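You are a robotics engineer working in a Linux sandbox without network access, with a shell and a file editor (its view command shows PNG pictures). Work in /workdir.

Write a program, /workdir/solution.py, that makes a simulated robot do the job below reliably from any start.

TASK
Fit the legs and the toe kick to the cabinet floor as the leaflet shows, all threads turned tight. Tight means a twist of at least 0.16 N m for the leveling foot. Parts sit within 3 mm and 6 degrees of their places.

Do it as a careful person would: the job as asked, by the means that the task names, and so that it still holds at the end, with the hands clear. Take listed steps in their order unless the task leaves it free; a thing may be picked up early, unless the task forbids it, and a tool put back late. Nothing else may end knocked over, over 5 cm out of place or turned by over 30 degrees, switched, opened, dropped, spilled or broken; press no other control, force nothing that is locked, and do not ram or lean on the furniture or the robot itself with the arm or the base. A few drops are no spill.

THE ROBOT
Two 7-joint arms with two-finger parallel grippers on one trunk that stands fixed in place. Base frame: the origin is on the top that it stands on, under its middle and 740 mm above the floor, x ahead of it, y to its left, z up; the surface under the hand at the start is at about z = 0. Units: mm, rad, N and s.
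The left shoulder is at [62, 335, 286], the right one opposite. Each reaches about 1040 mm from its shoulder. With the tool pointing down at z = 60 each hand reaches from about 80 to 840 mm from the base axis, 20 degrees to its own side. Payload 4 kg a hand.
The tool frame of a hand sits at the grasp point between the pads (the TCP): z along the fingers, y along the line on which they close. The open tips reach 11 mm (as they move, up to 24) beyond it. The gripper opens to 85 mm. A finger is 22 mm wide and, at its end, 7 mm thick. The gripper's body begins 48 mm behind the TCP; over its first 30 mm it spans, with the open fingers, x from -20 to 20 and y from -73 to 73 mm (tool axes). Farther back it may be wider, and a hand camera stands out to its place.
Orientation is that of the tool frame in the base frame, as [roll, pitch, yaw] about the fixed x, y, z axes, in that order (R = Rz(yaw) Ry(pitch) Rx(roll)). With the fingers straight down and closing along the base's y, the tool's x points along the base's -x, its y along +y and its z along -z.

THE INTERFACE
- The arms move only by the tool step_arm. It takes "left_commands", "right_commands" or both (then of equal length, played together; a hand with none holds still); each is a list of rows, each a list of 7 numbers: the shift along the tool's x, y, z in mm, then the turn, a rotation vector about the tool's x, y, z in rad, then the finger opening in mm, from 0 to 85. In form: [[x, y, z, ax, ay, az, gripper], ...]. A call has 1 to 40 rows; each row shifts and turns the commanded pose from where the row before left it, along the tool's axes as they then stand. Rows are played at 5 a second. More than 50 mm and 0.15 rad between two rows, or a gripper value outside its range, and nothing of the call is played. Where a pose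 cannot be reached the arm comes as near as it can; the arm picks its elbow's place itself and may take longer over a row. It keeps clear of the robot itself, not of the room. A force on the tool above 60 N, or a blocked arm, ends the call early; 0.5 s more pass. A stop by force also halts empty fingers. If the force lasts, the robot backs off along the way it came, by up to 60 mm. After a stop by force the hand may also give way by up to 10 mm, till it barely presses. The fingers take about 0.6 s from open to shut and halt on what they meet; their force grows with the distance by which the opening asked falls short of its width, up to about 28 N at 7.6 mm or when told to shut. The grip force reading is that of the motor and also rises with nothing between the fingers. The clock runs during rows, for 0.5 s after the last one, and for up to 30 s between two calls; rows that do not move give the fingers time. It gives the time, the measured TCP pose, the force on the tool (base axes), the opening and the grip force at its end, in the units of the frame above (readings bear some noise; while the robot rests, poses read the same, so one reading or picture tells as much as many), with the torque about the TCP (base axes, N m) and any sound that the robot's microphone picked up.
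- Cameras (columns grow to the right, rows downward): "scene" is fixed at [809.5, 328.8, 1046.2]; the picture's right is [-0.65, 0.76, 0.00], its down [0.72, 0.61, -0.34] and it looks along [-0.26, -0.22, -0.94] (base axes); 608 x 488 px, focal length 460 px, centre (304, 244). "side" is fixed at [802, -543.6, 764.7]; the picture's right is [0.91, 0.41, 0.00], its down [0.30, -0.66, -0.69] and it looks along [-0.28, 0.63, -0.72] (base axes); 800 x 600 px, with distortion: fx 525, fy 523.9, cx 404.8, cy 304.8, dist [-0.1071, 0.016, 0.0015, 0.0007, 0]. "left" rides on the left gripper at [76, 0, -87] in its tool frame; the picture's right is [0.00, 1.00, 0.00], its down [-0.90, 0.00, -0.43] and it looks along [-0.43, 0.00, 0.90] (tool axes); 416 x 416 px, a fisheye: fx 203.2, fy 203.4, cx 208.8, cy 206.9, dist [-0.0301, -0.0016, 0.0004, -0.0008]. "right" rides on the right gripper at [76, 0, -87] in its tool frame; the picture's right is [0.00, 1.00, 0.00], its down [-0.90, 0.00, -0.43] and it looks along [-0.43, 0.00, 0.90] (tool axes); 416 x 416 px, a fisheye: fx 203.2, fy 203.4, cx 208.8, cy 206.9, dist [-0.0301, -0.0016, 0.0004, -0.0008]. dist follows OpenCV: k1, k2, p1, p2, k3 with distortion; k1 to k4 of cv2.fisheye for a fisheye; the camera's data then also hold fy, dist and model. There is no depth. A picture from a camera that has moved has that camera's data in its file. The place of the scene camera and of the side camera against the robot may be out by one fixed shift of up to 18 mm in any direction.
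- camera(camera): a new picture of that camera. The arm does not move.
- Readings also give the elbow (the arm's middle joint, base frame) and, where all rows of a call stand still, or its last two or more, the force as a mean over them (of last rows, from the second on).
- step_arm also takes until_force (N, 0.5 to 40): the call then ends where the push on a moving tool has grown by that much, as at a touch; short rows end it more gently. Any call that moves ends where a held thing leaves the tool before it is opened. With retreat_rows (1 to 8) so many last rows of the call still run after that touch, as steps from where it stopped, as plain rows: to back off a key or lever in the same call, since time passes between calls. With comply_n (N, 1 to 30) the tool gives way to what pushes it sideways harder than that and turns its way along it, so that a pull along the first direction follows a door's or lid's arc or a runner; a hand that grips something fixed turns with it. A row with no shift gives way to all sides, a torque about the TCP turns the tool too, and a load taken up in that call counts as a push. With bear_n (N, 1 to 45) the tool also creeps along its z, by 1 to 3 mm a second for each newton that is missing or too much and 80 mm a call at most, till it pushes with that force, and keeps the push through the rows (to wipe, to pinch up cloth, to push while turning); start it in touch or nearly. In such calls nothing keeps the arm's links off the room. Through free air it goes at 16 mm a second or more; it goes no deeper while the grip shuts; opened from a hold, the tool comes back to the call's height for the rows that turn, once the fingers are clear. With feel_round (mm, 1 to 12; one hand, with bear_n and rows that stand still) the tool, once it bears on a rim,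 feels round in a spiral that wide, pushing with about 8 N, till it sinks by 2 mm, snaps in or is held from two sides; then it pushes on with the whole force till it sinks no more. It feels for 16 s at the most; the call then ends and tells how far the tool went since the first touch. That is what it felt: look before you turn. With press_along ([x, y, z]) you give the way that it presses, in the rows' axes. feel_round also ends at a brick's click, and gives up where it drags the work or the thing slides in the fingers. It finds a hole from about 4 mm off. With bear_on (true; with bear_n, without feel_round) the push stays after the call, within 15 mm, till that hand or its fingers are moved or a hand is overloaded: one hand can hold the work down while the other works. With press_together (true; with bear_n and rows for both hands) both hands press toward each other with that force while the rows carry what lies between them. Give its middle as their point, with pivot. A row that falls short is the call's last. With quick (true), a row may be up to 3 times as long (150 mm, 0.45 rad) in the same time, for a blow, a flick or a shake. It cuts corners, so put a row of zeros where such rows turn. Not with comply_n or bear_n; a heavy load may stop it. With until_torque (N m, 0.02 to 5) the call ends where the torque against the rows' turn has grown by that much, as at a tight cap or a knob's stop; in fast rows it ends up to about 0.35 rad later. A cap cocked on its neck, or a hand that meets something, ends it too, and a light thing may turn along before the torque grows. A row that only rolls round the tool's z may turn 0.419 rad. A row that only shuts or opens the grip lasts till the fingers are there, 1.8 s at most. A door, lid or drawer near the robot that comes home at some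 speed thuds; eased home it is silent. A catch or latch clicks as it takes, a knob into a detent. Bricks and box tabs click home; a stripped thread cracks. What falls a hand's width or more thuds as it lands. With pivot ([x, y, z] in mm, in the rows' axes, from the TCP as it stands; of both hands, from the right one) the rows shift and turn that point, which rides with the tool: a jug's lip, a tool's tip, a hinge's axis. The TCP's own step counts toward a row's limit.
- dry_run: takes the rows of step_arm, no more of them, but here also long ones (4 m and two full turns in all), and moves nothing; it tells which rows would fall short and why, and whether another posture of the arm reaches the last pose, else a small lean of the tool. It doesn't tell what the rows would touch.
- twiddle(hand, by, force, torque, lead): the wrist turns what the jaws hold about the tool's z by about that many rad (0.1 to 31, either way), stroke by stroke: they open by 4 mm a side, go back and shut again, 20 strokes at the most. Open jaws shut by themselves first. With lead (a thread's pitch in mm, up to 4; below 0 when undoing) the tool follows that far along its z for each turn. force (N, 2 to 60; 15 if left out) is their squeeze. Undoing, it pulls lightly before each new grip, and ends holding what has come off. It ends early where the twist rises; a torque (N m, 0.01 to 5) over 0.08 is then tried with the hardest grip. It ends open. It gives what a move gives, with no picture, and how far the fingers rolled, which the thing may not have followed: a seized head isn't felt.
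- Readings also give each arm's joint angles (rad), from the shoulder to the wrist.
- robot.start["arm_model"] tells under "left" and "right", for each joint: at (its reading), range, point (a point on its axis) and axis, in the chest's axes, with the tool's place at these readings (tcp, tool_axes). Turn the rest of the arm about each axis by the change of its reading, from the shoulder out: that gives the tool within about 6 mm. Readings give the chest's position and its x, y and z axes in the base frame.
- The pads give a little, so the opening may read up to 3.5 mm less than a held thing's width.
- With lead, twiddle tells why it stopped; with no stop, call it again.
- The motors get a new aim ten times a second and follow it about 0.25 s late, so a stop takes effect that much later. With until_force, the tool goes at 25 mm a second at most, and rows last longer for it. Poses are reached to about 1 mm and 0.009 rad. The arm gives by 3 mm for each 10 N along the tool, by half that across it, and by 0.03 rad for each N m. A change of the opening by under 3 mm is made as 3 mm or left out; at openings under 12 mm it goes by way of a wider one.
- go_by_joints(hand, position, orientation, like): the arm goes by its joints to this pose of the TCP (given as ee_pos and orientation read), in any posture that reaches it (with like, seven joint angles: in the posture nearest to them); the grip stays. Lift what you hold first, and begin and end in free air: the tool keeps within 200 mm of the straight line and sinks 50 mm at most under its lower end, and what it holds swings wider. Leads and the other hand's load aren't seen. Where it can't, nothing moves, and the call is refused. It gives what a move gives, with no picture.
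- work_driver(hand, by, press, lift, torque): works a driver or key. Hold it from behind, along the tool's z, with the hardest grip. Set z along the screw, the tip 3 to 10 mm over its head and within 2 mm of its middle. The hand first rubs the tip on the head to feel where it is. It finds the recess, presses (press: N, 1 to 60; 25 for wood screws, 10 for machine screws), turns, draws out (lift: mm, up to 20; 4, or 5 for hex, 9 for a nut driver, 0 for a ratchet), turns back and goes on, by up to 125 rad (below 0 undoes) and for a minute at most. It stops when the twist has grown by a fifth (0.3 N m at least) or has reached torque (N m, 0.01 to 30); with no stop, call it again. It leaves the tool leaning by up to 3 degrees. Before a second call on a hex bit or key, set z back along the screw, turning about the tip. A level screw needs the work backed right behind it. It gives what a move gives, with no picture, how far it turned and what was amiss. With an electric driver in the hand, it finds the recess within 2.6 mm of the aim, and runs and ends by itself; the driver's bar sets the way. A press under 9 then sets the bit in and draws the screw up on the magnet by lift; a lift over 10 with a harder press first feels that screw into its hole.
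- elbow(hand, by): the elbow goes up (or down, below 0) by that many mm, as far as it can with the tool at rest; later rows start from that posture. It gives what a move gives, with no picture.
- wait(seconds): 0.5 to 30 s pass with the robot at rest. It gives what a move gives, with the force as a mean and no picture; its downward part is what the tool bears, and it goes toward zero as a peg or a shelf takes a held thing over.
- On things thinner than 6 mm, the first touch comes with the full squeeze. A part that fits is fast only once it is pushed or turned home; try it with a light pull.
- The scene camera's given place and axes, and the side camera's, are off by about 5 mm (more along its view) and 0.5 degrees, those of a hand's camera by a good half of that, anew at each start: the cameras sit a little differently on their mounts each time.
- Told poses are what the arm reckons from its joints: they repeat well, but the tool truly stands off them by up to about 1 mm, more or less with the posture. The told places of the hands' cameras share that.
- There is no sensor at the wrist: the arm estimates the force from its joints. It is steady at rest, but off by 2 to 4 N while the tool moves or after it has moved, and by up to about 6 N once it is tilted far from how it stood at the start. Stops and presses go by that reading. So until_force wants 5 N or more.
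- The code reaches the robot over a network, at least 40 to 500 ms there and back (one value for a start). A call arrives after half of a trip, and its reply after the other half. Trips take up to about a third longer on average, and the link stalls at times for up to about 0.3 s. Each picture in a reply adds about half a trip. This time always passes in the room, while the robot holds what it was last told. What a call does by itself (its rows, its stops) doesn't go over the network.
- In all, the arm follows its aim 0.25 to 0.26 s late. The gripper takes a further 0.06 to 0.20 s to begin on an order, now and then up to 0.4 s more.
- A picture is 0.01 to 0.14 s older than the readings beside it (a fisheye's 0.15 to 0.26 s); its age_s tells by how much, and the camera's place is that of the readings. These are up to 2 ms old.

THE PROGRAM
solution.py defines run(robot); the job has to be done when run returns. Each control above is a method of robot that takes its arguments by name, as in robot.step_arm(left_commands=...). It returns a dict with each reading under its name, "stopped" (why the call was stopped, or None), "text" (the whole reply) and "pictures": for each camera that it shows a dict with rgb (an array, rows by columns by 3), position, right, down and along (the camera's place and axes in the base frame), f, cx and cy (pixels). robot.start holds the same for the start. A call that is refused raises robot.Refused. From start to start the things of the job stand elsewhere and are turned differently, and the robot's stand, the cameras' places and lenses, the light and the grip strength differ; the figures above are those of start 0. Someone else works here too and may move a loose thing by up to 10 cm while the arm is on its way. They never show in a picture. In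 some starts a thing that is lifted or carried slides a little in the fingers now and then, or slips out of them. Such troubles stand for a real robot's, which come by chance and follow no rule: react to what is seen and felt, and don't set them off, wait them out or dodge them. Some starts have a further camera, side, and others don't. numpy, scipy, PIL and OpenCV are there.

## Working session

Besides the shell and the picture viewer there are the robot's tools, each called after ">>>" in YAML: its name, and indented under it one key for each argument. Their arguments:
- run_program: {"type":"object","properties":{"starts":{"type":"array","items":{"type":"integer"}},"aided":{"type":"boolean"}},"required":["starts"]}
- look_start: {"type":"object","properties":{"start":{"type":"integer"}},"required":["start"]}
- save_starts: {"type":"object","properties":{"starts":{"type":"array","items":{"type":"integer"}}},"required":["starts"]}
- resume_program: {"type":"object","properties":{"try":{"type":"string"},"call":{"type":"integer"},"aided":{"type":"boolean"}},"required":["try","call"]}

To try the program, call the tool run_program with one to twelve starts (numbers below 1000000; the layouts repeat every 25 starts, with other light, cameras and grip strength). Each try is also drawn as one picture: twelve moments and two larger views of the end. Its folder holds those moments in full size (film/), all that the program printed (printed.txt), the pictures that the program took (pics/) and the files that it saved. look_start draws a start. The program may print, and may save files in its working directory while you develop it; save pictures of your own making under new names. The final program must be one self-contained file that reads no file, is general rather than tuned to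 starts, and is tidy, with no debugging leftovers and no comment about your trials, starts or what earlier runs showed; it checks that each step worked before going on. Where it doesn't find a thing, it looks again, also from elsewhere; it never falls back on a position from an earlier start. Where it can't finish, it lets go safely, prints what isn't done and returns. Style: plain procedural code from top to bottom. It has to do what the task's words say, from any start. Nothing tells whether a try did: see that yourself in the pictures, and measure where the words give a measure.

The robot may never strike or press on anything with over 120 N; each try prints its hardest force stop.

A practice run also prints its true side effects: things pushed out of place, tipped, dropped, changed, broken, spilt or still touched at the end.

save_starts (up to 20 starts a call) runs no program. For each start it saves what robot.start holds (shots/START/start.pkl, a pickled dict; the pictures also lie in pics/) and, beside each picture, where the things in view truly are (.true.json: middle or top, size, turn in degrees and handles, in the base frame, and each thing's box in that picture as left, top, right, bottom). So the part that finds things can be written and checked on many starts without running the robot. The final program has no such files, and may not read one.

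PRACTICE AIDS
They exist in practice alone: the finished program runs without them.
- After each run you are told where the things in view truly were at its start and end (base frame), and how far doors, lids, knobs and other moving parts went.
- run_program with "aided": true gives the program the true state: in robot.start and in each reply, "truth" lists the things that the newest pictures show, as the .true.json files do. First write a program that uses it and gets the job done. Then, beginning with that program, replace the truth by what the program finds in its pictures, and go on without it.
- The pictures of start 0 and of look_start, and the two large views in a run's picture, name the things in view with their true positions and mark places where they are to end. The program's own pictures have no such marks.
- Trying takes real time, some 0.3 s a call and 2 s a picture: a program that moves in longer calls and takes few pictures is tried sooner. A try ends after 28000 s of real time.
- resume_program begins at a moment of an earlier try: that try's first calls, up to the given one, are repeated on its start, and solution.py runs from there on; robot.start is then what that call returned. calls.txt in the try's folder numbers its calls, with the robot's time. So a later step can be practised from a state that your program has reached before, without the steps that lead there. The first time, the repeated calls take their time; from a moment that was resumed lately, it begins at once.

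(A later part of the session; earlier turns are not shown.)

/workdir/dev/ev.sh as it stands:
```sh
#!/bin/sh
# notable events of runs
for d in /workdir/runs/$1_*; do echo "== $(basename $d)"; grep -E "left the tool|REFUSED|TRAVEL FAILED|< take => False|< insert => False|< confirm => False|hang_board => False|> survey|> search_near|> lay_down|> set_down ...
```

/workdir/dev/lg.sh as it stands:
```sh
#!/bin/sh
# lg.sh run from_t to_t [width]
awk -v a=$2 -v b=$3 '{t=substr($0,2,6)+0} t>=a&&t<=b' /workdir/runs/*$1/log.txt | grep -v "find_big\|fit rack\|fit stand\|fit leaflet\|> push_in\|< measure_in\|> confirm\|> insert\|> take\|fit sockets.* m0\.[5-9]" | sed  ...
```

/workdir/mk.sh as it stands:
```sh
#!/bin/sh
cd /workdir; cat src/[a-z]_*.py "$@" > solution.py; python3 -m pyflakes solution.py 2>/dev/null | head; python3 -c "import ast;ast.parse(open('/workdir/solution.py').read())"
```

```bash
cd /workdir/dev; cat t16.py | head -40; cat t7.py | head -30; cat drop.py
```

```text
from lib import *
def lean(P): return round(180-tilt_of(P))
def solve_part(job,p,socket):
    out=''
    for step in range(5):
        t=time.time(); pl=None
        for lvl,goals in enumerate(stages(job,p,socket)):
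            pl=next(plans(job,p,goals),None) if goals else None
            if pl: break
        if not pl: return out+' NONE %ds'%(time.time()-t)
        out+=' [L%d %s %d>%d c%.1f t%d@%d,%d %ds]'%(lvl,pl['hand'][0],lean(p['pose']@pl['grip']),lean(pl['goal']@pl['grip']),pl['cost'],tilt_of(pl['goal']),*pl['goal'][:2,3],time.time()-t)
        if lvl==0: return out
        p['pose']=frame(rng.normal(0,3,3)*(1,1,0))@frame(pl['goal'][:3,3],Z*rng.normal(0,.05))@frame(-pl['goal'][:3,3])@pl['goal']@turned(Z,rng.normal(0,7))
    return out+' LOOP'
rng=np.random.default_rng(0)
if __name__=='__main__':
  job=loadjob('017_start26',193)
  p=[t for t in job['things'] if t['kind']=='tube' and 'socket' not in t and abs(t['pose'][1,3])<50][0]
  print([(t['kind'],t.get('socket')) for t in job['things'] if t['kind']=='tube'])
  for hd in range(0,360,45):
    p['pose']=resting('tube',job['floor']['pose'][:3,3],18,hd,90,rng.uniform(0,90))
    print(hd,solve_part(job,p,3),flush=True)
from lib import *
import json
NM={'cabinet floor':'floor','foot rack':'rack','leg stand':'stand','cabinet leg leaflet':'leaflet','toe kick board':'board','leg tube':'tube','leveling foot':'foot','toe kick ring':'ring'}
def world(s):
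    st=pickle.load(open(f'/workdir/shots/{s}/start.pkl','rb')); T={}
    for f in glob.glob(f'/workdir/shots/{s}/pics/*.true.json'):
        for o in json.load(open(f))['things']: T[(o['name'],tuple(o['centre']))]=o
    things=[{'kind':'arm base','pose':frame((60,s*330,0))} for s in(1,-1)]
    rng=np.random.default_rng(s)
    for o in T.values():
        k=NM[o['name']]; c=np.array(o['centre']); tl=o.get('tilt',0)
        P=turned(Z,o['yaw']-90)
        if tl: P=turned(Z,rng.uniform(0,360))@turned(X,tl)@turned(Z,15 if k=='foot' else 0)
        P=frame(c)@P@frame(-SHAPES[k]['middle'])
        if k in('floor','rack','stand','leaflet'): P[2,3]=0
        things.append({'kind':k,'pose':P})
    job={'arms':{h:arm_of(st,h) for h in HANDS},'things':things,'floor':[t for t in things if t['kind']=='floor'][0],'last':{}}
    return job
def setpose(job,h,P,q):
    job['last'][h+'_ee_pos']=P[:3,3]; job['last'][h+'_orientation']=Rotation.from_matrix(P[:3,:3]).as_euler('xyz'); job['last'][h+'_joint angles']=q
def park(job,h):
    P=pointing_down((480,SIDE[h]*420,290)); setpose(job,h,P,posture(job['arms'][h],P)); assert np.abs(forward(job['arms'][h],joints_of(job,h))-P).max()<8
def go(job,h,G,op,load=None,tag=''):
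    if op and next(routes(job,h,G,op,load),None) is None: print('      NO ROUTE',tag,tool_pose(job,h)[:3,3],G[:3,3],joints_of(job,h))
    q=posture(job['arms'][h],G); assert np.abs(forward(job['arms'][h],q)-G).max()<12 or not np.isfinite(strain(job['arms'][h],G)),(q,G)
    setpose(job,h,G,q)
def lean(P): return round(180-tilt_of(P))
if __name__=='__main__':
  for s in map(int,sys.argv[1:]):
    job=world(s); t=time.time(); out=f'{s}:'

# practice only: sets up mishaps to exercise the recovery
import re as _re
_m=_re.search(r'start(\d+)',_os.getcwd()); _N=int(_m[1]) if _m else 0
_SETS=[{'wall':1,'twist':1,'foot':[(1,'lift')]},{'ring':[(0,'hover')],'pop':1,'foot':[(2,'hover')]},{'foot':[(0,'transit'),(3,'transit')],'ring':[(1,'lift')],'pop':1},{'board':[(0,'lift')],'tube':[(3,'hover')],'twist':1}]
_D={'count':{}}
def _set(job):
    if 'set' not in _D:
        n=_N if _m else int(abs(job['floor']['pose'][0,3]*1000))
        _D['set']=dict(_SETS[n%4]); _D['rng']=np.random.default_rng(n); _log('SET',n%4,_os.getcwd())
    return _D['set']
_take0=take
def take(job,part,plan):
    S=_set(job); r=_take0(job,part,plan); k=part['kind']; h=plan['hand']; rng=_D['rng']
    if not r: return r
    n=_D['count'][k]=_D['count'].get(k,-1)+1
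    mode=dict(S.get(k,[])).get(n)
    if not mode: return r
    if mode!='lift':
        goal=hover_over(plan['goal']@inverse(part['held']),k)
        if mode=='transit':
            s=rng.uniform(0.3,0.8); goal[:2,3]=goal[:2,3]*s+(1-s)*tool_pose(job,h)[:2,3]; goal[2,3]=220
        travel(job,h,goal,load=part)
    pose_in_hand(job,h,part); _log('DROP',k,mode,_ps(part['pose']))
    set_fingers(job,h,plan['width']+8); set_fingers(job,h,0)
    return False
_push0=push_in
def push_in(job,hand,part,mouth,seat):
    if part['kind']=='ring' and _set(job).pop('twist',0):
        _log('DROP twist'); return _push0(job,hand,part,mouth@turned(Z,-22),seat@turned(Z,-22))
    return _push0(job,hand,part,mouth,seat)
_fit_part0=fit_part
def fit_part(job,kind,socket):
    S=_set(job)
    if kind=='board' and S.pop('pop',0):
        so=int(_D['rng'].integers(2)); ring=fitted(job,'ring',so); P=ring['pose']; plan=next(plans(job,ring,seat_goals(job,'ring',so)),None); _log('DROP pop',so,_fmt(plan))
        if plan:
            h=plan['hand']; work_with(job,h); confirm(job,h,ring)
            if grip(job,ring,plan):
                up=shifted(ring['pose'],Z*9); play(job,h,[p@inverse(ring['held']) for p in line(ring['pose'],up,3)+line(up,up@turned(Z,22),3)]); let_go(job,h,plan['release'])
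    if kind=='tube' and S.pop('wall',0):
        st=[t for t in job['things'] if t['kind']=='stand'][0]; c=st['pose'][:3,3]; ax=max(st['pose'][:3,:2].T.tolist()+(-st['pose'][:3,:2].T).tolist(),key=lambda a:-a[1]); ax=np.array(ax)
        hd=np.degrees(np.arctan2(ax[1],ax[0])); goals=[(resting('tube',c+ax*140+np.cross(Z,ax)*o,0,hd+e,90,r),1) for e in (0,180) for r in range(0,360,90) for o in (0,-40,40)]
        for p in loose(job,'tube'):
            if p['pose'][2,3]>2.5: continue
            inspect(job,'right',p); plan=next(plans(job,p,goals),None)
            if plan and plan['hand']=='right' and take(job,p,plan) and lay_down(job,p,plan):
                inspect(job,'right',p); m=middle_of(p); tool=pointing_down((*(m+ax*32)[:2],10+finger_tip(0)),hd+90)
                tool=min([tool,tool@turned(Z,180)],key=lambda t:strain(job['arms']['right'],t)); gap=(m-c)@ax-116
                if not travel(job,'right',backed(tool,60),0):
                    move(job,'right',tool,step=6); move(job,'right',shifted(tool,-ax*(gap+8)),step=2,until_force=8); move(job,'right',tool,step=6); move(job,'right',backed(tool,60),40)
                _log('DROP wall'); search_near(job,'right',p); break
    return _fit_part0(job,kind,socket)
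```

```bash
cd /workdir; ./mk.sh dev/wrap.py; rm -rf runs/030_*/pics runs/031*; for d in runs/030_*; do case $d in *116|*120) ;; *) rm -f $d/rec.pkl;; esac; done
```

```text
(no output)
```

>>> run_program:
  starts: [120,123,124,125,126,127,128,129,130,131,132,133]

```text
start 120: the program ran to its end; ended at 1349 s after 430 calls; force stops 0; side effects: none; picture: runs/032_start120/film.png
truly, at the start (base frame, mm): cabinet floor middle [523.0, -28.0, 23.0], turned 86.0 degrees; leg tube middle [659.0, -224.0, 45.0], turned 161.0 degrees; leg tube middle [325.0, -264.0, 45.0], turned 77.0 degrees; leg tube middle [469.0, -370.0, 49.0], turned 85.0 degrees; leg tube middle [658.0, -315.0, 45.0], turned 98.0 degrees; toe kick ring middle [592.0, 395.0, 44.0], turned 91.0 degrees; toe kick ring middle [507.0, 393.0, 44.0], turned 91.0 degrees; toe kick board middle [381.0, 296.0, 77.0], turned 91.0 degrees; leveling foot middle [319.0, 284.0, 18.0], turned 84.0 degrees; leveling foot middle [596.0, 310.0, 27.0], turned 91.0 degrees; leveling foot middle [512.0, 223.0, 27.0], turned 91.0 degrees; leveling foot middle [511.0, 308.0, 27.0], turned 91.0 degrees; foot rack middle [496.0, 308.0, 26.0], turned 91.0 degrees; cabinet leg leaflet middle [188.0, -5.0, 133.0], turned 86.0 degrees; leg stand middle [518.0, -329.0, 10.0], turned 85.0 degrees
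truly, at the end (base frame, mm): cabinet floor middle [523.0, -28.0, 23.0], turned 86.0 degrees; leg tube middle [459.0, 82.0, 63.0], turned -96.0 degrees; leg tube middle [444.0, -128.0, 63.0], turned 84.0 degrees; leg tube middle [587.0, -138.0, 63.0], turned 174.0 degrees; leg tube middle [603.0, 71.0, 63.0], turned 86.0 degrees; toe kick ring middle [595.0, -139.0, 50.0], turned 86.0 degrees; toe kick ring middle [611.0, 71.0, 50.0], turned 86.0 degrees; toe kick board middle [634.0, -36.0, 61.0], turned 86.0 degrees; leveling foot middle [459.0, 82.0, 101.0], turned 7.0 degrees; leveling foot middle [587.0, -138.0, 101.0], turned -18.0 degrees; leveling foot middle [444.0, -128.0, 101.0], turned 68.0 degrees; leveling foot middle [603.0, 71.0, 101.0], turned 68.0 degrees; foot rack middle [496.0, 308.0, 26.0], turned 91.0 degrees; leg stand middle [518.0, -329.0, 10.0], turned 85.0 degrees
time 1348.8 calls 430 cpu 193

start 123: the program ran to its end; ended at 1080 s after 404 calls; force stops 0; side effects: none; picture: runs/032_start123/film.png
truly, at the start (base frame, mm): cabinet floor middle [510.0, 30.0, 23.0], turned 90.0 degrees; leg tube middle [445.0, -457.0, 45.0], turned -135.0 degrees; leg tube middle [348.0, -189.0, 45.0], turned 31.0 degrees; leg tube middle [465.0, -315.0, 49.0], turned 90.0 degrees; leg tube middle [619.0, -344.0, 45.0], turned 177.0 degrees; toe kick ring middle [597.0, 440.0, 44.0], turned 90.0 degrees; toe kick ring middle [512.0, 440.0, 44.0], turned 90.0 degrees; toe kick board middle [385.0, 345.0, 77.0], turned 90.0 degrees; leveling foot middle [600.0, 270.0, 27.0], turned 90.0 degrees; leveling foot middle [583.0, 563.0, 21.0], turned 1.0 degrees; leveling foot middle [515.0, 270.0, 27.0], turned 90.0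 degrees; leveling foot middle [515.0, 355.0, 27.0], turned 90.0 degrees; foot rack middle [500.0, 355.0, 26.0], turned 90.0 degrees; cabinet leg leaflet middle [202.0, 38.0, 133.0], turned 87.0 degrees; leg stand middle [510.0, -270.0, 10.0], turned 90.0 degrees
truly, at the end (base frame, mm): cabinet floor middle [510.0, 30.0, 23.0], turned 90.0 degrees; leg tube middle [582.0, -75.0, 63.0], turned -91.0 degrees; leg tube middle [438.0, -75.0, 63.0], turned -2.0 degrees; leg tube middle [438.0, 134.0, 63.0], turned 89.0 degrees; leg tube middle [582.0, 134.0, 63.0], turned -91.0 degrees; toe kick ring middle [589.0, 134.0, 50.0], turned 90.0 degrees; toe kick ring middle [590.0, -76.0, 50.0], turned 90.0 degrees; toe kick board middle [620.0, 29.0, 61.0], turned 90.0 degrees; leveling foot middle [438.0, 134.0, 101.0], turned 73.0 degrees; leveling foot middle [438.0, -75.0, 101.0], turned -136.0 degrees; leveling foot middle [582.0, 134.0, 101.0], turned 74.0 degrees; leveling foot middle [582.0, -75.0, 101.0], turned 103.0 degrees; foot rack middle [500.0, 355.0, 26.0], turned 90.0 degrees; leg stand middle [510.0, -270.0, 10.0], turned 90.0 degrees
time 1079.9 calls 404 cpu 83

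start 124: the program ran to its end; ended at 1235 s after 413 calls; force stops 0; side effects: none; picture: runs/032_start124/film.png
truly, at the start (base frame, mm): cabinet floor middle [482.0, 12.0, 23.0], turned 85.0 degrees; leg tube middle [255.0, -394.0, 45.0], turned 120.0 degrees; leg tube middle [589.0, -268.0, 45.0], turned -160.0 degrees; leg tube middle [415.0, -315.0, 49.0], turned 90.0 degrees; leg tube middle [463.0, -477.0, 45.0], turned -178.0 degrees; toe kick ring middle [547.0, 440.0, 44.0], turned 90.0 degrees; toe kick ring middle [462.0, 440.0, 44.0], turned 90.0 degrees; toe kick board middle [335.0, 345.0, 77.0], turned 90.0 degrees; leveling foot middle [550.0, 270.0, 27.0], turned 90.0 degrees; leveling foot middle [442.0, 551.0, 21.0], turned -169.0 degrees; leveling foot middle [179.0, 293.0, 21.0], turned -24.0 degrees; leveling foot middle [465.0, 355.0, 27.0], turned 90.0 degrees; foot rack middle [450.0, 355.0, 26.0], turned 90.0 degrees; cabinet leg leaflet middle [169.0, -2.0, 133.0], turned 93.0 degrees; leg stand middle [460.0, -270.0, 10.0], turned 90.0 degrees
truly, at the end (base frame, mm): cabinet floor middle [482.0, 12.0, 23.0], turned 85.0 degrees; leg tube middle [401.0, -86.0, 63.0], turned 174.0 degrees; leg tube middle [563.0, 110.0, 63.0], turned 174.0 degrees; leg tube middle [545.0, -99.0, 63.0], turned 85.0 degrees; leg tube middle [420.0, 123.0, 63.0], turned -6.0 degrees; toe kick ring middle [551.0, -100.0, 50.0], turned 85.0 degrees; toe kick ring middle [570.0, 109.0, 50.0], turned 85.0 degrees; toe kick board middle [591.0, 2.0, 61.0], turned 85.0 degrees; leveling foot middle [401.0, -86.0, 101.0], turned -53.0 degrees; leveling foot middle [545.0, -99.0, 101.0], turned 161.0 degrees; leveling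 foot middle [420.0, 123.0, 101.0], turned -48.0 degrees; leveling foot middle [563.0, 110.0, 101.0], turned 69.0 degrees; foot rack middle [450.0, 355.0, 26.0], turned 90.0 degrees; leg stand middle [460.0, -270.0, 10.0], turned 90.0 degrees
time 1235.2 calls 413 cpu 90

start 125: the program ran to its end; ended at 1037 s after 396 calls; force stops 0; side effects: none; picture: runs/032_start125/film.png
truly, at the start (base frame, mm): cabinet floor middle [521.0, 7.0, 23.0], turned 94.0 degrees; leg tube middle [360.0, -251.0, 45.0], turned 4.0 degrees; leg tube middle [619.0, -199.0, 45.0], turned 101.0 degrees; leg tube middle [465.0, -315.0, 49.0], turned 90.0 degrees; leg tube middle [644.0, -322.0, 45.0], turned -86.0 degrees; toe kick ring middle [597.0, 440.0, 44.0], turned 90.0 degrees; toe kick ring middle [512.0, 440.0, 44.0], turned 90.0 degrees; toe kick board middle [385.0, 345.0, 77.0], turned 90.0 degrees; leveling foot middle [586.0, 557.0, 21.0], turned -37.0 degrees; leveling foot middle [232.0, 374.0, 21.0], turned 169.0 degrees; leveling foot middle [415.0, 553.0, 21.0], turned -152.0 degrees; leveling foot middle [515.0, 355.0, 27.0], turned 90.0 degrees; foot rack middle [500.0, 355.0, 26.0], turned 90.0 degrees; cabinet leg leaflet middle [195.0, 49.0, 133.0], turned 93.0 degrees; leg stand middle [510.0, -270.0, 10.0], turned 90.0 degrees
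truly, at the end (base frame, mm): cabinet floor middle [521.0, 7.0, 23.0], turned 94.0 degrees; leg tube middle [456.0, -103.0, 63.0], turned 4.0 degrees; leg tube middle [441.0, 107.0, 63.0], turned -174.0 degrees; leg tube middle [600.0, -92.0, 63.0], turned 95.0 degrees; leg tube middle [585.0, 117.0, 63.0], turned 4.0 degrees; toe kick ring middle [593.0, 118.0, 50.0], turned 94.0 degrees; toe kick ring middle [609.0, -91.0, 50.0], turned 94.0 degrees; toe kick board middle [632.0, 15.0, 61.0], turned 94.0 degrees; leveling foot middle [600.0, -92.0, 101.0], turned -175.0 degrees; leveling foot middle [441.0, 107.0, 101.0], turned 170.0 degrees; leveling foot middle [456.0, -103.0, 101.0], turned 64.0 degrees; leveling foot middle [585.0, 117.0, 101.0], turned 79.0 degrees; foot rack middle [500.0, 355.0, 26.0], turned 90.0 degrees; leg stand middle [510.0, -270.0, 10.0], turned 90.0 degrees
time 1037.0 calls 396 cpu 87

start 126: the program ran to its end; ended at 1382 s after 447 calls; force stops 0; side effects: none; picture: runs/032_start126/film.png
truly, at the start (base frame, mm): cabinet floor middle [495.0, -43.0, 23.0], turned 91.0 degrees; leg tube middle [649.0, -337.0, 45.0], turned 153.0 degrees; leg tube middle [676.0, -230.0, 45.0], turned -59.0 degrees; leg tube middle [465.0, -365.0, 49.0], turned 90.0 degrees; leg tube middle [329.0, -394.0, 16.0], turned 96.0 degrees; toe kick ring middle [597.0, 390.0, 44.0], turned 90.0 degrees; toe kick ring middle [512.0, 390.0, 44.0], turned 90.0 degrees; toe kick board middle [385.0, 295.0, 77.0], turned 90.0 degrees; leveling foot middle [661.0, 210.0, 26.0], turned -167.0 degrees; leveling foot middle [527.0, 470.0, 21.0], turned -2.0 degrees; leveling foot middle [320.0, 247.0, 18.0], turned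 73.0 degrees; leveling foot middle [515.0, 305.0, 27.0], turned 90.0 degrees; foot rack middle [500.0, 305.0, 26.0], turned 90.0 degrees; cabinet leg leaflet middle [203.0, -50.0, 133.0], turned 89.0 degrees; leg stand middle [510.0, -320.0, 10.0], turned 90.0 degrees
truly, at the end (base frame, mm): cabinet floor middle [495.0, -43.0, 23.0], turned 91.0 degrees; leg tube middle [565.0, 63.0, 63.0], turned -179.0 degrees; leg tube middle [422.0, 61.0, 63.0], turned -1.0 degrees; leg tube middle [569.0, -147.0, 63.0], turned -180.0 degrees; leg tube middle [425.0, -149.0, 63.0], turned -179.0 degrees; toe kick ring middle [577.0, -147.0, 50.0], turned 91.0 degrees; toe kick ring middle [573.0, 63.0, 50.0], turned 91.0 degrees; toe kick board middle [606.0, -41.0, 61.0], turned 91.0 degrees; leveling foot middle [569.0, -147.0, 101.0], turned 135.0 degrees; leveling foot middle [425.0, -149.0, 101.0], turned -164.0 degrees; leveling foot middle [422.0, 61.0, 101.0], turned -18.0 degrees; leveling foot middle [565.0, 63.0, 101.0], turned 76.0 degrees; foot rack middle [500.0, 305.0, 26.0], turned 90.0 degrees; leg stand middle [510.0, -320.0, 10.0], turned 90.0 degrees
time 1381.6 calls 447 cpu 241

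start 127: the program ran to its end; ended at 1184 s after 413 calls; force stops 0; side effects: none; picture: runs/032_start127/film.png
truly, at the start (base frame, mm): cabinet floor middle [462.0, 11.0, 23.0], turned 91.0 degrees; leg tube middle [211.0, -316.0, 45.0], turned -72.0 degrees; leg tube middle [617.0, -249.0, 45.0], turned -176.0 degrees; leg tube middle [420.0, -302.0, 49.0], turned 90.0 degrees; leg tube middle [354.0, -396.0, 45.0], turned 11.0 degrees; toe kick ring middle [548.0, 440.0, 44.0], turned 90.0 degrees; toe kick ring middle [463.0, 440.0, 44.0], turned 90.0 degrees; toe kick board middle [335.0, 345.0, 77.0], turned 90.0 degrees; leveling foot middle [233.0, 347.0, 21.0], turned 81.0 degrees; leveling foot middle [483.0, 526.0, 21.0], turned -3.0 degrees; leveling foot middle [583.0, 568.0, 21.0], turned -86.0 degrees; leveling foot middle [465.0, 355.0, 27.0], turned 90.0 degrees; foot rack middle [450.0, 355.0, 26.0], turned 90.0 degrees; leg stand middle [464.0, -257.0, 10.0], turned 90.0 degrees; cabinet leg leaflet middle [181.0, -8.0, 133.0], turned 86.0 degrees
truly, at the end (base frame, mm): cabinet floor middle [462.0, 11.0, 23.0], turned 91.0 degrees; leg tube middle [391.0, -94.0, 63.0], turned -91.0 degrees; leg tube middle [532.0, 117.0, 63.0], turned -90.0 degrees; leg tube middle [388.0, 116.0, 63.0], turned -90.0 degrees; leg tube middle [535.0, -93.0, 63.0], turned 0.0 degrees; toe kick ring middle [543.0, -93.0, 50.0], turned 91.0 degrees; toe kick ring middle [539.0, 117.0, 50.0], turned 91.0 degrees; toe kick board middle [572.0, 13.0, 61.0], turned 91.0 degrees; leveling foot middle [388.0, 116.0, 101.0], turned 29.0 degrees; leveling foot middle [391.0, -94.0, 101.0], turned -90.0 degrees; leveling foot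 middle [535.0, -93.0, 101.0], turned -107.0 degrees; leveling foot middle [532.0, 117.0, 101.0], turned 105.0 degrees; foot rack middle [450.0, 355.0, 26.0], turned 90.0 degrees; leg stand middle [464.0, -257.0, 10.0], turned 90.0 degrees
time 1184.1 calls 413 cpu 97

start 128: the program ran to its end; ended at 1623 s after 500 calls; force stops 0; side effects: none; picture: runs/032_start128/film.png
truly, at the start (base frame, mm): cabinet floor middle [519.0, -45.0, 23.0], turned 90.0 degrees; leg tube middle [355.0, -313.0, 45.0], turned -60.0 degrees; leg tube middle [653.0, -328.0, 45.0], turned -78.0 degrees; leg tube middle [465.0, -365.0, 49.0], turned 90.0 degrees; leg tube middle [604.0, -487.0, 45.0], turned 141.0 degrees; toe kick ring middle [597.0, 390.0, 44.0], turned 90.0 degrees; toe kick ring middle [512.0, 390.0, 44.0], turned 90.0 degrees; toe kick board middle [385.0, 295.0, 77.0], turned 90.0 degrees; leveling foot middle [307.0, 337.0, 24.0], turned 83.0 degrees; leveling foot middle [600.0, 305.0, 27.0], turned 90.0 degrees; leveling foot middle [218.0, 272.0, 21.0], turned -136.0 degrees; leveling foot middle [515.0, 305.0, 27.0], turned 90.0 degrees; foot rack middle [500.0, 305.0, 26.0], turned 90.0 degrees; cabinet leg leaflet middle [205.0, -36.0, 133.0], turned 92.0 degrees; leg stand middle [510.0, -320.0, 10.0], turned 90.0 degrees
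truly, at the end (base frame, mm): cabinet floor middle [518.0, -46.0, 23.0], turned 91.0 degrees; leg tube middle [447.0, -151.0, 63.0], turned -90.0 degrees; leg tube middle [589.0, 60.0, 63.0], turned -89.0 degrees; leg tube middle [591.0, -150.0, 63.0], turned 180.0 degrees; leg tube middle [445.0, 58.0, 63.0], turned -180.0 degrees; toe kick ring middle [597.0, 59.0, 50.0], turned 91.0 degrees; toe kick ring middle [599.0, -150.0, 50.0], turned 91.0 degrees; toe kick board middle [629.0, -45.0, 61.0], turned 91.0 degrees; leveling foot middle [445.0, 58.0, 101.0], turned -120.0 degrees; leveling foot middle [589.0, 60.0, 101.0], turned 153.0 degrees; leveling foot middle [447.0, -151.0, 101.0], turned -75.0 degrees; leveling foot middle [591.0, -150.0, 101.0], turned 135.0 degrees; foot rack middle [500.0, 305.0, 26.0], turned 90.0 degrees; leg stand middle [510.0, -320.0, 10.0], turned 90.0 degrees
time 1623.0 calls 500 cpu 256

start 129: the program ran to its end; ended at 1095 s after 409 calls; force stops 0; side effects: none; picture: runs/032_start129/film.png
truly, at the start (base frame, mm): cabinet floor middle [527.0, -32.0, 23.0], turned 90.0 degrees; leg tube middle [495.0, -544.0, 45.0], turned 83.0 degrees; leg tube middle [641.0, -238.0, 45.0], turned -26.0 degrees; leg tube middle [465.0, -365.0, 49.0], turned 90.0 degrees; leg tube middle [400.0, -378.0, 45.0], turned -170.0 degrees; toe kick ring middle [598.0, 390.0, 44.0], turned 90.0 degrees; toe kick ring middle [513.0, 390.0, 44.0], turned 90.0 degrees; toe kick board middle [385.0, 295.0, 77.0], turned 90.0 degrees; leveling foot middle [662.0, 185.0, 26.0], turned -2.0 degrees; leveling foot middle [662.0, 272.0, 26.0], turned -162.0 degrees; leveling foot middle [263.0, 334.0, 21.0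], turned -2.0 degrees; leveling foot middle [515.0, 305.0, 27.0], turned 90.0 degrees; cabinet leg leaflet middle [200.0, 10.0, 133.0], turned 87.0 degrees; foot rack middle [500.0, 305.0, 26.0], turned 90.0 degrees; leg stand middle [510.0, -320.0, 10.0], turned 90.0 degrees
truly, at the end (base frame, mm): cabinet floor middle [527.0, -32.0, 23.0], turned 90.0 degrees; leg tube middle [455.0, 73.0, 63.0], turned 179.0 degrees; leg tube middle [599.0, 72.0, 63.0], turned 90.0 degrees; leg tube middle [598.0, -137.0, 63.0], turned -180.0 degrees; leg tube middle [454.0, -137.0, 63.0], turned -91.0 degrees; toe kick ring middle [607.0, -137.0, 50.0], turned 90.0 degrees; toe kick ring middle [608.0, 72.0, 50.0], turned 90.0 degrees; toe kick board middle [638.0, -33.0, 61.0], turned 90.0 degrees; leveling foot middle [598.0, -137.0, 101.0], turned -44.0 degrees; leveling foot middle [599.0, 72.0, 101.0], turned -163.0 degrees; leveling foot middle [455.0, 73.0, 101.0], turned -14.0 degrees; leveling foot middle [454.0, -137.0, 101.0], turned -47.0 degrees; foot rack middle [500.0, 305.0, 26.0], turned 90.0 degrees; leg stand middle [510.0, -320.0, 10.0], turned 90.0 degrees
time 1094.8 calls 409 cpu 89

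start 130: the program ran to its end; ended at 1340 s after 472 calls; force stops 0; side effects: lg leg3 on the floor; picture: runs/032_start130/film.png
truly, at the start (base frame, mm): cabinet floor middle [508.0, -39.0, 23.0], turned 89.0 degrees; leg tube middle [270.0, -301.0, 45.0], turned -79.0 degrees; leg tube middle [658.0, -361.0, 45.0], turned 139.0 degrees; leg tube middle [465.0, -365.0, 49.0], turned 90.0 degrees; leg tube middle [538.0, -482.0, 45.0], turned 16.0 degrees; toe kick ring middle [597.0, 390.0, 44.0], turned 90.0 degrees; toe kick ring middle [512.0, 390.0, 44.0], turned 90.0 degrees; toe kick board middle [385.0, 295.0, 77.0], turned 90.0 degrees; leveling foot middle [292.0, 275.0, 21.0], turned -82.0 degrees; leveling foot middle [600.0, 305.0, 27.0], turned 90.0 degrees; leveling foot middle [515.0, 220.0, 27.0], turned 90.0 degrees; leveling foot middle [515.0, 305.0, 27.0], turned 90.0 degrees; foot rack middle [500.0, 305.0, 26.0], turned 90.0 degrees; cabinet leg leaflet middle [189.0, -5.0, 133.0], turned 96.0 degrees; leg stand middle [510.0, -320.0, 10.0], turned 90.0 degrees
truly, at the end (base frame, mm): cabinet floor middle [508.0, -39.0, 23.0], turned 89.0 degrees; leg tube middle [132.0, -280.0, 16.0], turned -15.0 degrees; leg tube middle [443.0, -164.0, -664.0], turned -113.0 degrees; leg tube middle [581.0, 65.0, 63.0], turned 180.0 degrees; leg tube middle [701.0, -589.0, -724.0], turned 120.0 degrees; toe kick ring middle [597.0, 390.0, 44.0], turned 90.0 degrees; toe kick ring middle [512.0, 390.0, 44.0], turned 90.0 degrees; toe kick board middle [385.0, 295.0, 77.0], turned 90.0 degrees; leveling foot middle [292.0, 275.0, 21.0], turned -82.0 degrees; leveling foot middle [600.0, 305.0, 27.0], turned 90.0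 degrees; leveling foot middle [515.0, 220.0, 27.0], turned 90.0 degrees; leveling foot middle [515.0, 305.0, 27.0], turned 90.0 degrees; foot rack middle [500.0, 305.0, 26.0], turned 90.0 degrees; leg stand middle [510.0, -320.0, 10.0], turned 90.0 degrees
Not done: tube 1
Not done: tube 2
Not done: tube 3
Not done: ring 1
Not done: ring 0
Not done: foot 1
Not done: foot 3
Not done: foot 0
Not done: foot 2
Not done: board 0
time 1339.6 calls 472 cpu 636

start 131: the program ran to its end; ended at 1047 s after 402 calls; force stops 0; side effects: none; picture: runs/032_start131/film.png
truly, at the start (base frame, mm): cabinet floor middle [465.0, 14.0, 23.0], turned 96.0 degrees; leg tube middle [555.0, -437.0, 45.0], turned 68.0 degrees; leg tube middle [611.0, -257.0, 45.0], turned 23.0 degrees; leg tube middle [415.0, -315.0, 49.0], turned 90.0 degrees; leg tube middle [295.0, -276.0, 45.0], turned 104.0 degrees; toe kick ring middle [548.0, 440.0, 44.0], turned 90.0 degrees; toe kick ring middle [463.0, 440.0, 44.0], turned 90.0 degrees; toe kick board middle [335.0, 345.0, 77.0], turned 90.0 degrees; leveling foot middle [550.0, 270.0, 27.0], turned 90.0 degrees; leveling foot middle [550.0, 355.0, 27.0], turned 90.0 degrees; leveling foot middle [458.0, 521.0, 21.0], turned -131.0 degrees; leveling foot middle [465.0, 355.0, 27.0], turned 90.0 degrees; foot rack middle [450.0, 355.0, 26.0], turned 90.0 degrees; leg stand middle [460.0, -270.0, 10.0], turned 90.0 degrees; cabinet leg leaflet middle [173.0, 49.0, 133.0], turned 91.0 degrees
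truly, at the end (base frame, mm): cabinet floor middle [465.0, 15.0, 23.0], turned 95.0 degrees; leg tube middle [385.0, 114.0, 63.0], turned -177.0 degrees; leg tube middle [529.0, 125.0, 63.0], turned 94.0 degrees; leg tube middle [546.0, -84.0, 63.0], turned -177.0 degrees; leg tube middle [402.0, -96.0, 63.0], turned 93.0 degrees; toe kick ring middle [554.0, -83.0, 50.0], turned 95.0 degrees; toe kick ring middle [537.0, 126.0, 50.0], turned 95.0 degrees; toe kick board middle [577.0, 24.0, 61.0], turned 95.0 degrees; leveling foot middle [385.0, 114.0, 101.0], turned -43.0 degrees; leveling foot middle [546.0, -84.0, 101.0], turned 77.0 degrees; leveling foot middle [402.0, -96.0, 101.0], turned 123.0 degrees; leveling foot middle [529.0, 125.0, 101.0], turned 77.0 degrees; foot rack middle [450.0, 355.0, 26.0], turned 90.0 degrees; leg stand middle [460.0, -270.0, 10.0], turned 90.0 degrees
time 1046.9 calls 402 cpu 87

start 132: the program ran to its end; ended at 1458 s after 479 calls; force stops 0; side effects: none; picture: runs/032_start132/film.png
truly, at the start (base frame, mm): cabinet floor middle [504.0, -25.0, 23.0], turned 90.0 degrees; leg tube middle [339.0, -237.0, 45.0], turned 99.0 degrees; leg tube middle [644.0, -262.0, 45.0], turned 54.0 degrees; leg tube middle [465.0, -365.0, 49.0], turned 90.0 degrees; leg tube middle [678.0, -55.0, 45.0], turned 114.0 degrees; toe kick ring middle [597.0, 390.0, 44.0], turned 90.0 degrees; toe kick ring middle [512.0, 390.0, 44.0], turned 90.0 degrees; toe kick board middle [385.0, 295.0, 77.0], turned 90.0 degrees; leveling foot middle [600.0, 220.0, 27.0], turned 90.0 degrees; leveling foot middle [600.0, 305.0, 27.0], turned 90.0 degrees; leveling foot middle [562.0, 509.0, 21.0], turned 60.0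 degrees; leveling foot middle [515.0, 305.0, 27.0], turned 90.0 degrees; foot rack middle [500.0, 305.0, 26.0], turned 90.0 degrees; cabinet leg leaflet middle [193.0, -22.0, 133.0], turned 88.0 degrees; leg stand middle [510.0, -320.0, 10.0], turned 90.0 degrees
truly, at the end (base frame, mm): cabinet floor middle [503.0, -25.0, 23.0], turned 90.0 degrees; leg tube middle [575.0, -131.0, 63.0], turned 89.0 degrees; leg tube middle [432.0, 80.0, 63.0], turned 89.0 degrees; leg tube middle [576.0, 79.0, 63.0], turned 91.0 degrees; leg tube middle [431.0, -130.0, 63.0], turned 89.0 degrees; toe kick ring middle [582.0, -131.0, 50.0], turned 90.0 degrees; toe kick ring middle [583.0, 79.0, 50.0], turned 90.0 degrees; toe kick board middle [614.0, -26.0, 61.0], turned 90.0 degrees; leveling foot middle [575.0, -131.0, 101.0], turned 12.0 degrees; leveling foot middle [431.0, -130.0, 101.0], turned -47.0 degrees; leveling foot middle [576.0, 79.0, 101.0], turned 64.0 degrees; leveling foot middle [432.0, 80.0, 101.0], turned 73.0 degrees; foot rack middle [500.0, 305.0, 26.0], turned 90.0 degrees; leg stand middle [510.0, -320.0, 10.0], turned 90.0 degrees
time 1457.9 calls 479 cpu 240

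start 133: the program ran to its end; ended at 1373 s after 510 calls; force stops 0; side effects: none; picture: runs/032_start133/film.png
truly, at the start (base frame, mm): cabinet floor middle [484.0, -28.0, 23.0], turned 91.0 degrees; leg tube middle [355.0, -386.0, 45.0], turned -56.0 degrees; leg tube middle [648.0, -242.0, 45.0], turned 169.0 degrees; leg tube middle [465.0, -365.0, 49.0], turned 90.0 degrees; leg tube middle [587.0, -488.0, 45.0], turned 99.0 degrees; toe kick ring middle [598.0, 390.0, 44.0], turned 90.0 degrees; toe kick ring middle [513.0, 390.0, 44.0], turned 90.0 degrees; toe kick board middle [385.0, 295.0, 77.0], turned 90.0 degrees; leveling foot middle [430.0, 519.0, 21.0], turned -20.0 degrees; leveling foot middle [663.0, 326.0, 25.0], turned 18.0 degrees; leveling foot middle [289.0, 275.0, 21.0], turned 112.0 degrees; leveling foot middle [515.0, 305.0, 27.0], turned 90.0 degrees; foot rack middle [500.0, 305.0, 26.0], turned 90.0 degrees; cabinet leg leaflet middle [207.0, -30.0, 133.0], turned 92.0 degrees; leg stand middle [510.0, -320.0, 10.0], turned 90.0 degrees
truly, at the end (base frame, mm): cabinet floor middle [484.0, -28.0, 23.0], turned 91.0 degrees; leg tube middle [413.0, -134.0, 63.0], turned -90.0 degrees; leg tube middle [555.0, 78.0, 63.0], turned -90.0 degrees; leg tube middle [557.0, -132.0, 63.0], turned -180.0 degrees; leg tube middle [411.0, 76.0, 63.0], turned 180.0 degrees; toe kick ring middle [562.0, 78.0, 50.0], turned -89.0 degrees; toe kick ring middle [565.0, -132.0, 50.0], turned 91.0 degrees; toe kick board middle [595.0, -26.0, 61.0], turned 91.0 degrees; leveling foot middle [557.0, -132.0, 101.0], turned -98.0 degrees; leveling foot middle [555.0, 78.0, 101.0], turned 14.0 degrees; leveling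 foot middle [411.0, 76.0, 101.0], turned 105.0 degrees; leveling foot middle [413.0, -134.0, 101.0], turned 86.0 degrees; foot rack middle [500.0, 305.0, 26.0], turned 90.0 degrees; leg stand middle [510.0, -320.0, 10.0], turned 90.0 degrees
time 1373.0 calls 510 cpu 151
```

```bash
cd /workdir; dev/lg.sh 032_start130 160 800 180 | grep -v "choose\|> inspect\|fit_part\|search_legs" | tail -n +12 | head -90
```

```text
[258.7 #101] * right {} p [657.9 -360.3 220.6] F [-0.5 0. -1.3] w 56.0 dt1.9 heard: thud, thud
[266.8 #105] refine tube 2 (658.7 -360.3 80.8|y52.4 t1.2) m0.04 d [1.4 0.5 1.2] 
[266.8 #105] > search_near right tube(657.2 -360.8 79.6|y49.3 t0.1) [view view]
[283.0 #109] identify [593. -182. 62.] None 
[283.0 #109] identify [515. -494. 34.] None 
[283.0 #109] identify [467. -190. 51.] None 
[283.0 #109] identify [556. -276. 47.] None 
[283.0 #109] > survey 
[365.5 #144] identify [382. 294. 65.] board(388.9 294.7 33.9|y-0.0 t0.2) m0.68 p0.48 
[365.5 #144] identify [540. -482. 47.] tube(540.5 -481.2 -0.7|y17.9 t0.2) m0.86 p0.64 
[365.5 #144] identify [265. -301. 48.] tube(268.9 -301.8 1.2|y6.4 t0.5) m0.85 p0.53 
[365.5 #144] identify [292. 275. 38.] foot(290.7 274.5 0.7|y-6.5 t1.2) m0.89 p0.77 
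[365.5 #144] identify [464. -365. 54.] tube(464.8 -365.4 3.3|y-0.0 t0.2) m0.86 p0.58 
[365.5 #144] identify [595. 306. 59.] foot(598.9 305.2 6.4|y-15.5 t1.1) m0.90 p0.67 
[365.5 #144] identify [514. 306. 58.] foot(513.5 304.3 6.3|y15.3 t0.5) m0.90 p0.71 
[365.5 #144] identify [511. 390. 55.] ring(503.9 389.6 33.9|y0.1 t0.7) m0.86 p0.50 
[365.5 #144] identify [513. 221. 58.] foot(514.2 220.1 6.2|y15.7 t1.3) m0.89 p0.72 
[365.5 #144] identify [596. 389. 59.] ring(588.8 389.6 34.1|y0.1 t0.6) m0.86 p0.49 
[365.5 #144] identify [575. -139. 64.] None 
[365.5 #144] identify [577. 63. 64.] None 
[365.5 #144] identify [436. -135. 64.] None 
[365.5 #144] identify [436. 61. 63.] None 
[365.5 #144] identify [136. -336. 58.] None 
[365.5 #144] identify [387. 634. 43.] None 
[365.5 #144] identify [396. -643. 47.] None 
[365.5 #144] identify [395. -653. 45.] None 
[365.5 #144] identify [250. 13. 71.] None 
[365.5 #144] identify [252. 85. 57.] None 
[365.5 #144] identify [244. 167. 57.] None 
[402.4 #148] refine tube 2 (540.5 -480.6 0.7|y15.4 t0.3) m0.87 d [-0.1 0.6 1.4] 
[406.8 #151] fit tube 1 (539.7 -480.7 0.6|y15.4 t0.4) m0.92 d [-0.8 -0.1 -0.2] 
[414.1 #155] * right {} p [540.4 -480.6 155.7] F [1. -1. -0.7] w 0.0 dt1.8 row 7: the held thing left the tool
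[414.1 #155] < take => False
[417.3 #157] * right {} p [541. -480.2 215.8] F [0.3 -0.8 -0.3] w 56.0 dt1.7 heard: thud
[423.6 #161] refine tube 2 (540.6 -479.9 77.9|y14.1 t2.6) m0.03 d [1.2 1.2 2.3] 
[423.6 #161] > search_near right tube(539.4 -481.0 75.6|y15.3 t0.4) [view view]
[447.2 #170] refine tube 2 (464.9 -364.5 4.0|y-0.0 t0.2) m0.90 d [0.2 0.9 0.8] 
[452.9 #172] fit tube 1 (464.4 -364.4 3.9|y-0.3 t0.1) m0.86 d [-0.6 0.1 -0.1] 
[461.2 #176] < take => True
[467.8 #180] refine tube 1 (554.3 50.8 76.3|y89.0 t0.4) m0.88 d [-0.6 0.3 0.8] 
[474.1 #184] * right {'until_force': 6} p [580.3 64.7 118.1] F [0.1 -1.6 0.7] w 32.0 dt2.1 row 7: TOUCH
[474.1 #184] lower 2 6 => 7.97
[477.9 #185] * right {'bear_n': 10, 'feel_round': 3} p [581.2 64.5 97.8] F [-0.1 -1.3 2.6] w 32.0 dt3.8 the right tool went since the first touch: [0.6, -0.2, -20.6] row 10: it san
[479.0 #186] lower 2 8 => 2.67
[479.0 #186] < push_in => 0.67
[482.1 #188] < insert => True
[482.1 #189] fit tube 1 (581.1 65.3 17.0|y89.4 t0.4) m0.95 d [0.1 0.3 -1. ] 
[482.1 #189] < confirm => True
[491.5 #195] refine tube 2 (269.3 -300.9 -0.1|y11.1 t0.3) m0.82 d [0.4 0.9 -1.3] 
[494.1 #197] fit tube 1 (269.5 -301.4 -0.1|y11.0 t0.2) m0.92 d [0.2 -0.5 -0. ] 
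[501.6 #201] * right {} p [270.8 -301.7 159.6] F [0.7 -1. 1. ] w 0.0 dt2.1 row 8: the held thing left the tool
[501.6 #201] < take => False
[509.4 #207] refine tube 2 (270.4 -301.9 80.8|y11.0 t1.7) m0.00 d [0.2 0.2 1.2] 
[509.4 #207] > search_near right tube(270.2 -302.1 79.6|y10.9 t0.2) [view view]
[518.5 #211] identify [287. -392. 30.] tube(275.8 -352.0 15.3|y4.0 t90.2) m0.84 p0.76 
[518.5 #211] identify [430. -194. 46.] None 
[518.5 #211] identify [123. -367. 49.] tube(30.7 -366.1 17.1|y124.8 t93.0) m0.12 p0.37 
[527.7 #215] refine tube 2 (275.2 -351.2 15.1|y-0.2 t89.3) m0.80 d [-0.6 0.8 -0.2] 
[531.4 #217] fit tube 1 (275.7 -351.4 15.2|y-0.3 t89.6) m0.81 d [0.5 -0.2 0.1] 
[539.8 #221] < take => True
[545.6 #223] * go_by_joints right {} p [400.9 -344. 234.1] F [-0.1 -1.1 -0.3] w 0.0 dt3.8 heard: thud stopped: the held thing left the tool
[545.6 #223] TRAVEL FAILED right (460.2 -23.7 163.8|y-75.7 t135.0) stopped: the held thing left the tool; the commanded pose is now the measured one
[545.6 #223] < insert => False
[553.2 #229] refine tube 2 (337.1 -319.1 179.3|y65.0 t62.7) m0.08 d [1.7 -3.2 -0.1] 
[553.2 #229] > search_near right tube(335.4 -315.9 179.4|y59.2 t61.3) [view view]
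[561.5 #233] identify [559. -182. 63.] None 
[561.5 #233] identify [182. -285. 63.] tube(141.8 -237.2 14.2|y37.2 t89.8) m0.84 p0.84 
[561.5 #233] identify [435. -172. 63.] None 
[591.6 #240] refine tube 2 (141.5 -238.3 13.2|y38.0 t87.2) m0.82 d [-0.3 -1.2 -1. ] 
[591.6 #240] TRAVEL FAILED left (162.0 -283.1 89.4|y-90.2 t157.1) no free way
[591.6 #240] < take => False
[610.6 #244] refine tube 2 (141.8 -238.4 13.2|y37.9 t87.7) m0.84 d [0.3 -0.1 -0. ] 
[610.6 #244] TRAVEL FAILED left (161.9 -283.9 89.1|y-93.1 t157.3) no free way
[610.6 #244] < take => False
[629.1 #248] refine tube 2 (142.0 -238.4 13.6|y37.9 t87.9) m0.83 d [0.2 0. 0.3] 
[629.1 #248] TRAVEL FAILED left (161.8 -284.2 89.3|y-94.2 t157.4) no free way
[629.1 #248] < take => False
[648.7 #252] refine tube 2 (141.9 -238.1 13.8|y38.2 t88.2) m0.86 d [-0.1 0.3 0.3] 
[648.7 #252] TRAVEL FAILED left (161.1 -284.1 89.5|y-95.6 t157.8) no free way
[648.7 #252] < take => False
[666.9 #256] refine tube 2 (142.3 -238.3 14.1|y38.8 t87.7) m0.80 d [0.4 -0.3 0.3] 
[666.9 #256] > survey 
[752.5 #297] identify [377. 299. 62.] board(389.3 293.1 33.7|y-0.0 t0.1) m0.59 p0.48 
[752.5 #297] identify [292. 273. 40.] foot(290.8 274.0 -0.1|y-7.7 t0.6) m0.88 p0.78 
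[752.5 #297] identify [138. -299. 38.] tube(144.8 -238.3 18.7|y33.3 t93.1) m0.75 p0.81 
[752.5 #297] identify [513. 389. 54.] ring(504.0 389.5 33.8|y-0.5 t0.1) m0.88 p0.58 
[752.5 #297] identify [597. 305. 58.] foot(599.2 304.8 5.9|y15.3 t0.6) m0.90 p0.74 
[752.5 #297] identify [515. 305. 58.] foot(514.0 304.2 6.2|y14.9 t0.2) m0.89 p0.75 
[752.5 #297] identify [513. 220. 57.] foot(513.9 219.7 6.3|y15.2 t0.7) m0.88 p0.75 
[752.5 #297] identify [596. 390. 59.] ring(588.7 390.0 34.0|y-0.1 t1.8) m0.86 p0.57 
```

View /workdir/runs/032_start130/film.png

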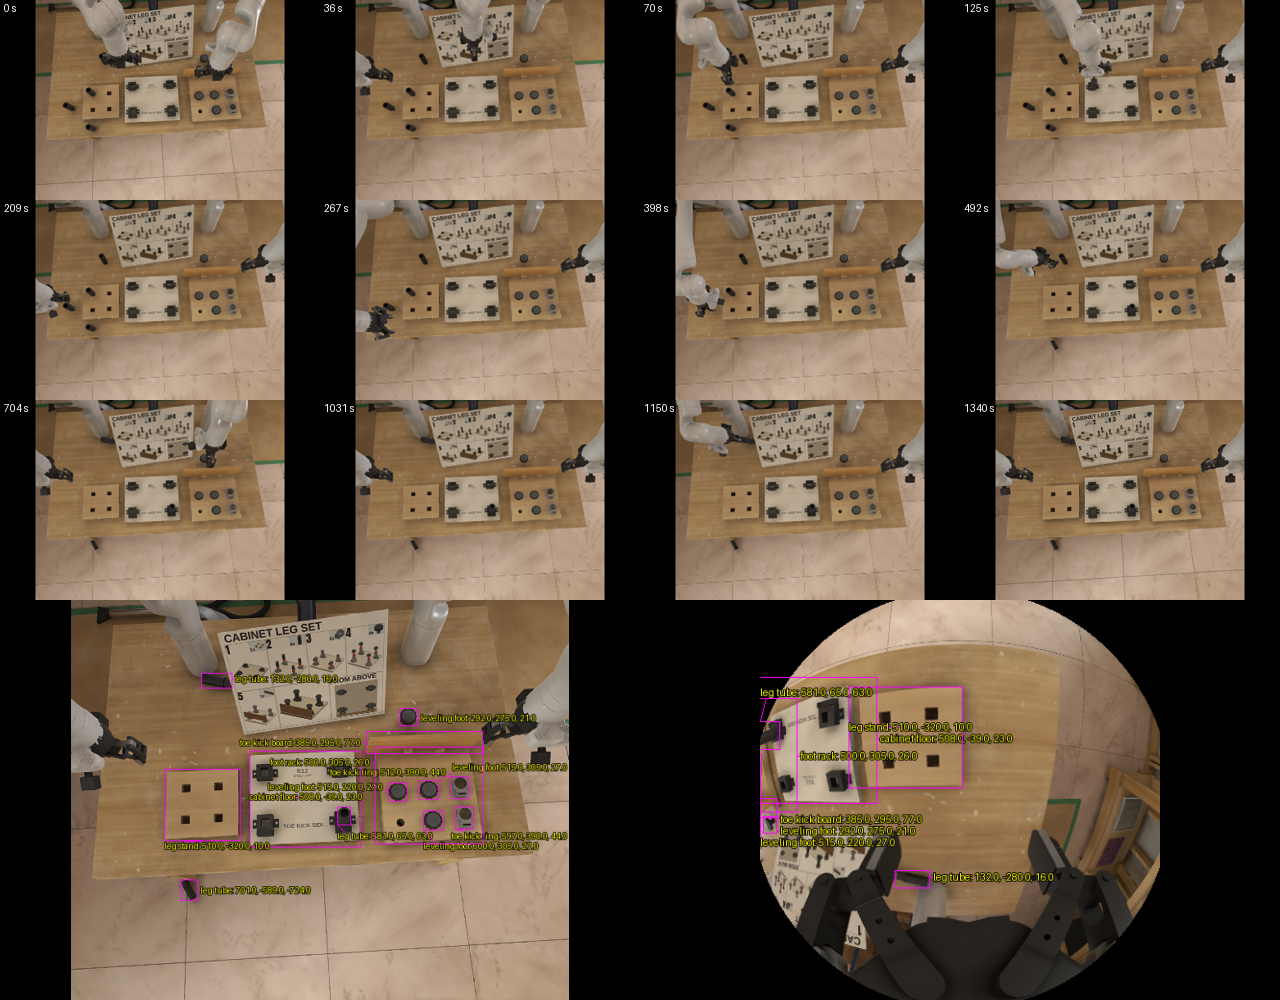

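```bash
cd /workdir; dev/ev.sh 032 125 9 | grep -v "^\[.*130" | awk '/^==/{skip=($2=="032_start130")} !skip'; grep -h "push_home" runs/03[02]*/log.txt | sed 's/.*=>//' | tr '\n' ' '
```

```text
== 032_start120
[1071.4 #345] > lay_down foot(338.3 284.9 87.3|y-87.5 t60.3) plan<right w48 o72 cost8.4 lean60>
== 032_start123
== 032_start124
== 032_start125
== 032_start126
[ 386.7 #153] > lay_down tube(375.3 -389.8 96.9|y-76.2 t91.0) plan<right w32 o56 cost8.5 lean105>
[1114.0 #362] > lay_down foot(336.7 250.4 88.9|y-80.4 t60.9) plan<right w48 o72 cost7.7 lean60>
== 032_start127
[ 334.6 #145] > search_near right tube(209.6 -315.1 2.8|y13.4 t0.7) [view view]
== 032_start128
[ 464.3 #179] > search_near left ring(591.3 389.7 34.0|y-0.1 t1.7) [view view]
[ 476.2 #183] > survey 
[ 731.6 #280] * step_arm left {} p [599.3 302.3 141. ] F [ 0.4 0.2 -0.8] w 0.0 dt2.6 stopped in row 8 (left hand): the held t
[ 744.2 #286] > search_near left foot(601.4 304.3 87.4|y14.9 t0.9) [view view]
[1339.5 #412] > lay_down foot(329.1 333.2 104.7|y-96.9 t89.9) plan<left w19 o43 cost10.4 lean90>
[1364.2 #423] > search_near left foot(571.1 477.0 25.1|y-150.1 t90.0) [view view]
== 032_start129
== 032_start131
== 032_start132
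[ 511.6 #230] > search_near left foot(562.9 508.0 0.6|y15.5 t0.5) [view view]
[ 526.7 #234] > survey 
[1186.8 #393] > lay_down foot(641.6 520.8 123.3|y35.0 t179.4) plan<left w19 o43 cost12.8 lean135>
[1215.6 #402] > search_near left foot(550.2 512.9 25.5|y-143.5 t89.7) [view view]
== 032_start133
[ 375.6 #179] * go_by_joints left {} p [ 543. -108.8 217.4] F [-1.1 -1.2 -0.8] w 0.0 dt3.4 heard: thud stopped (left hand): t
[ 384.7 #185] > search_near left ring(543.0 -108.8 192.2|y0.3 t0.2) [view view]
[ 632.5 #297] > search_near left foot(660.2 328.7 4.2|y3.4 t8.8) [view view]
[1143.1 #425] > lay_down foot(655.1 328.0 87.2|y87.2 t61.5) plan<left w48 o72 cost4.2 lean60>
 -0.21  -0.68  -0.04  0.05  -0.42  -0.35  -0.19  0.20  -0.47  0.03  -0.21  0.23  -0.31  -0.03  -0.02  0.03  0.02  -0.13  -0.25  0.31  0.14 
```

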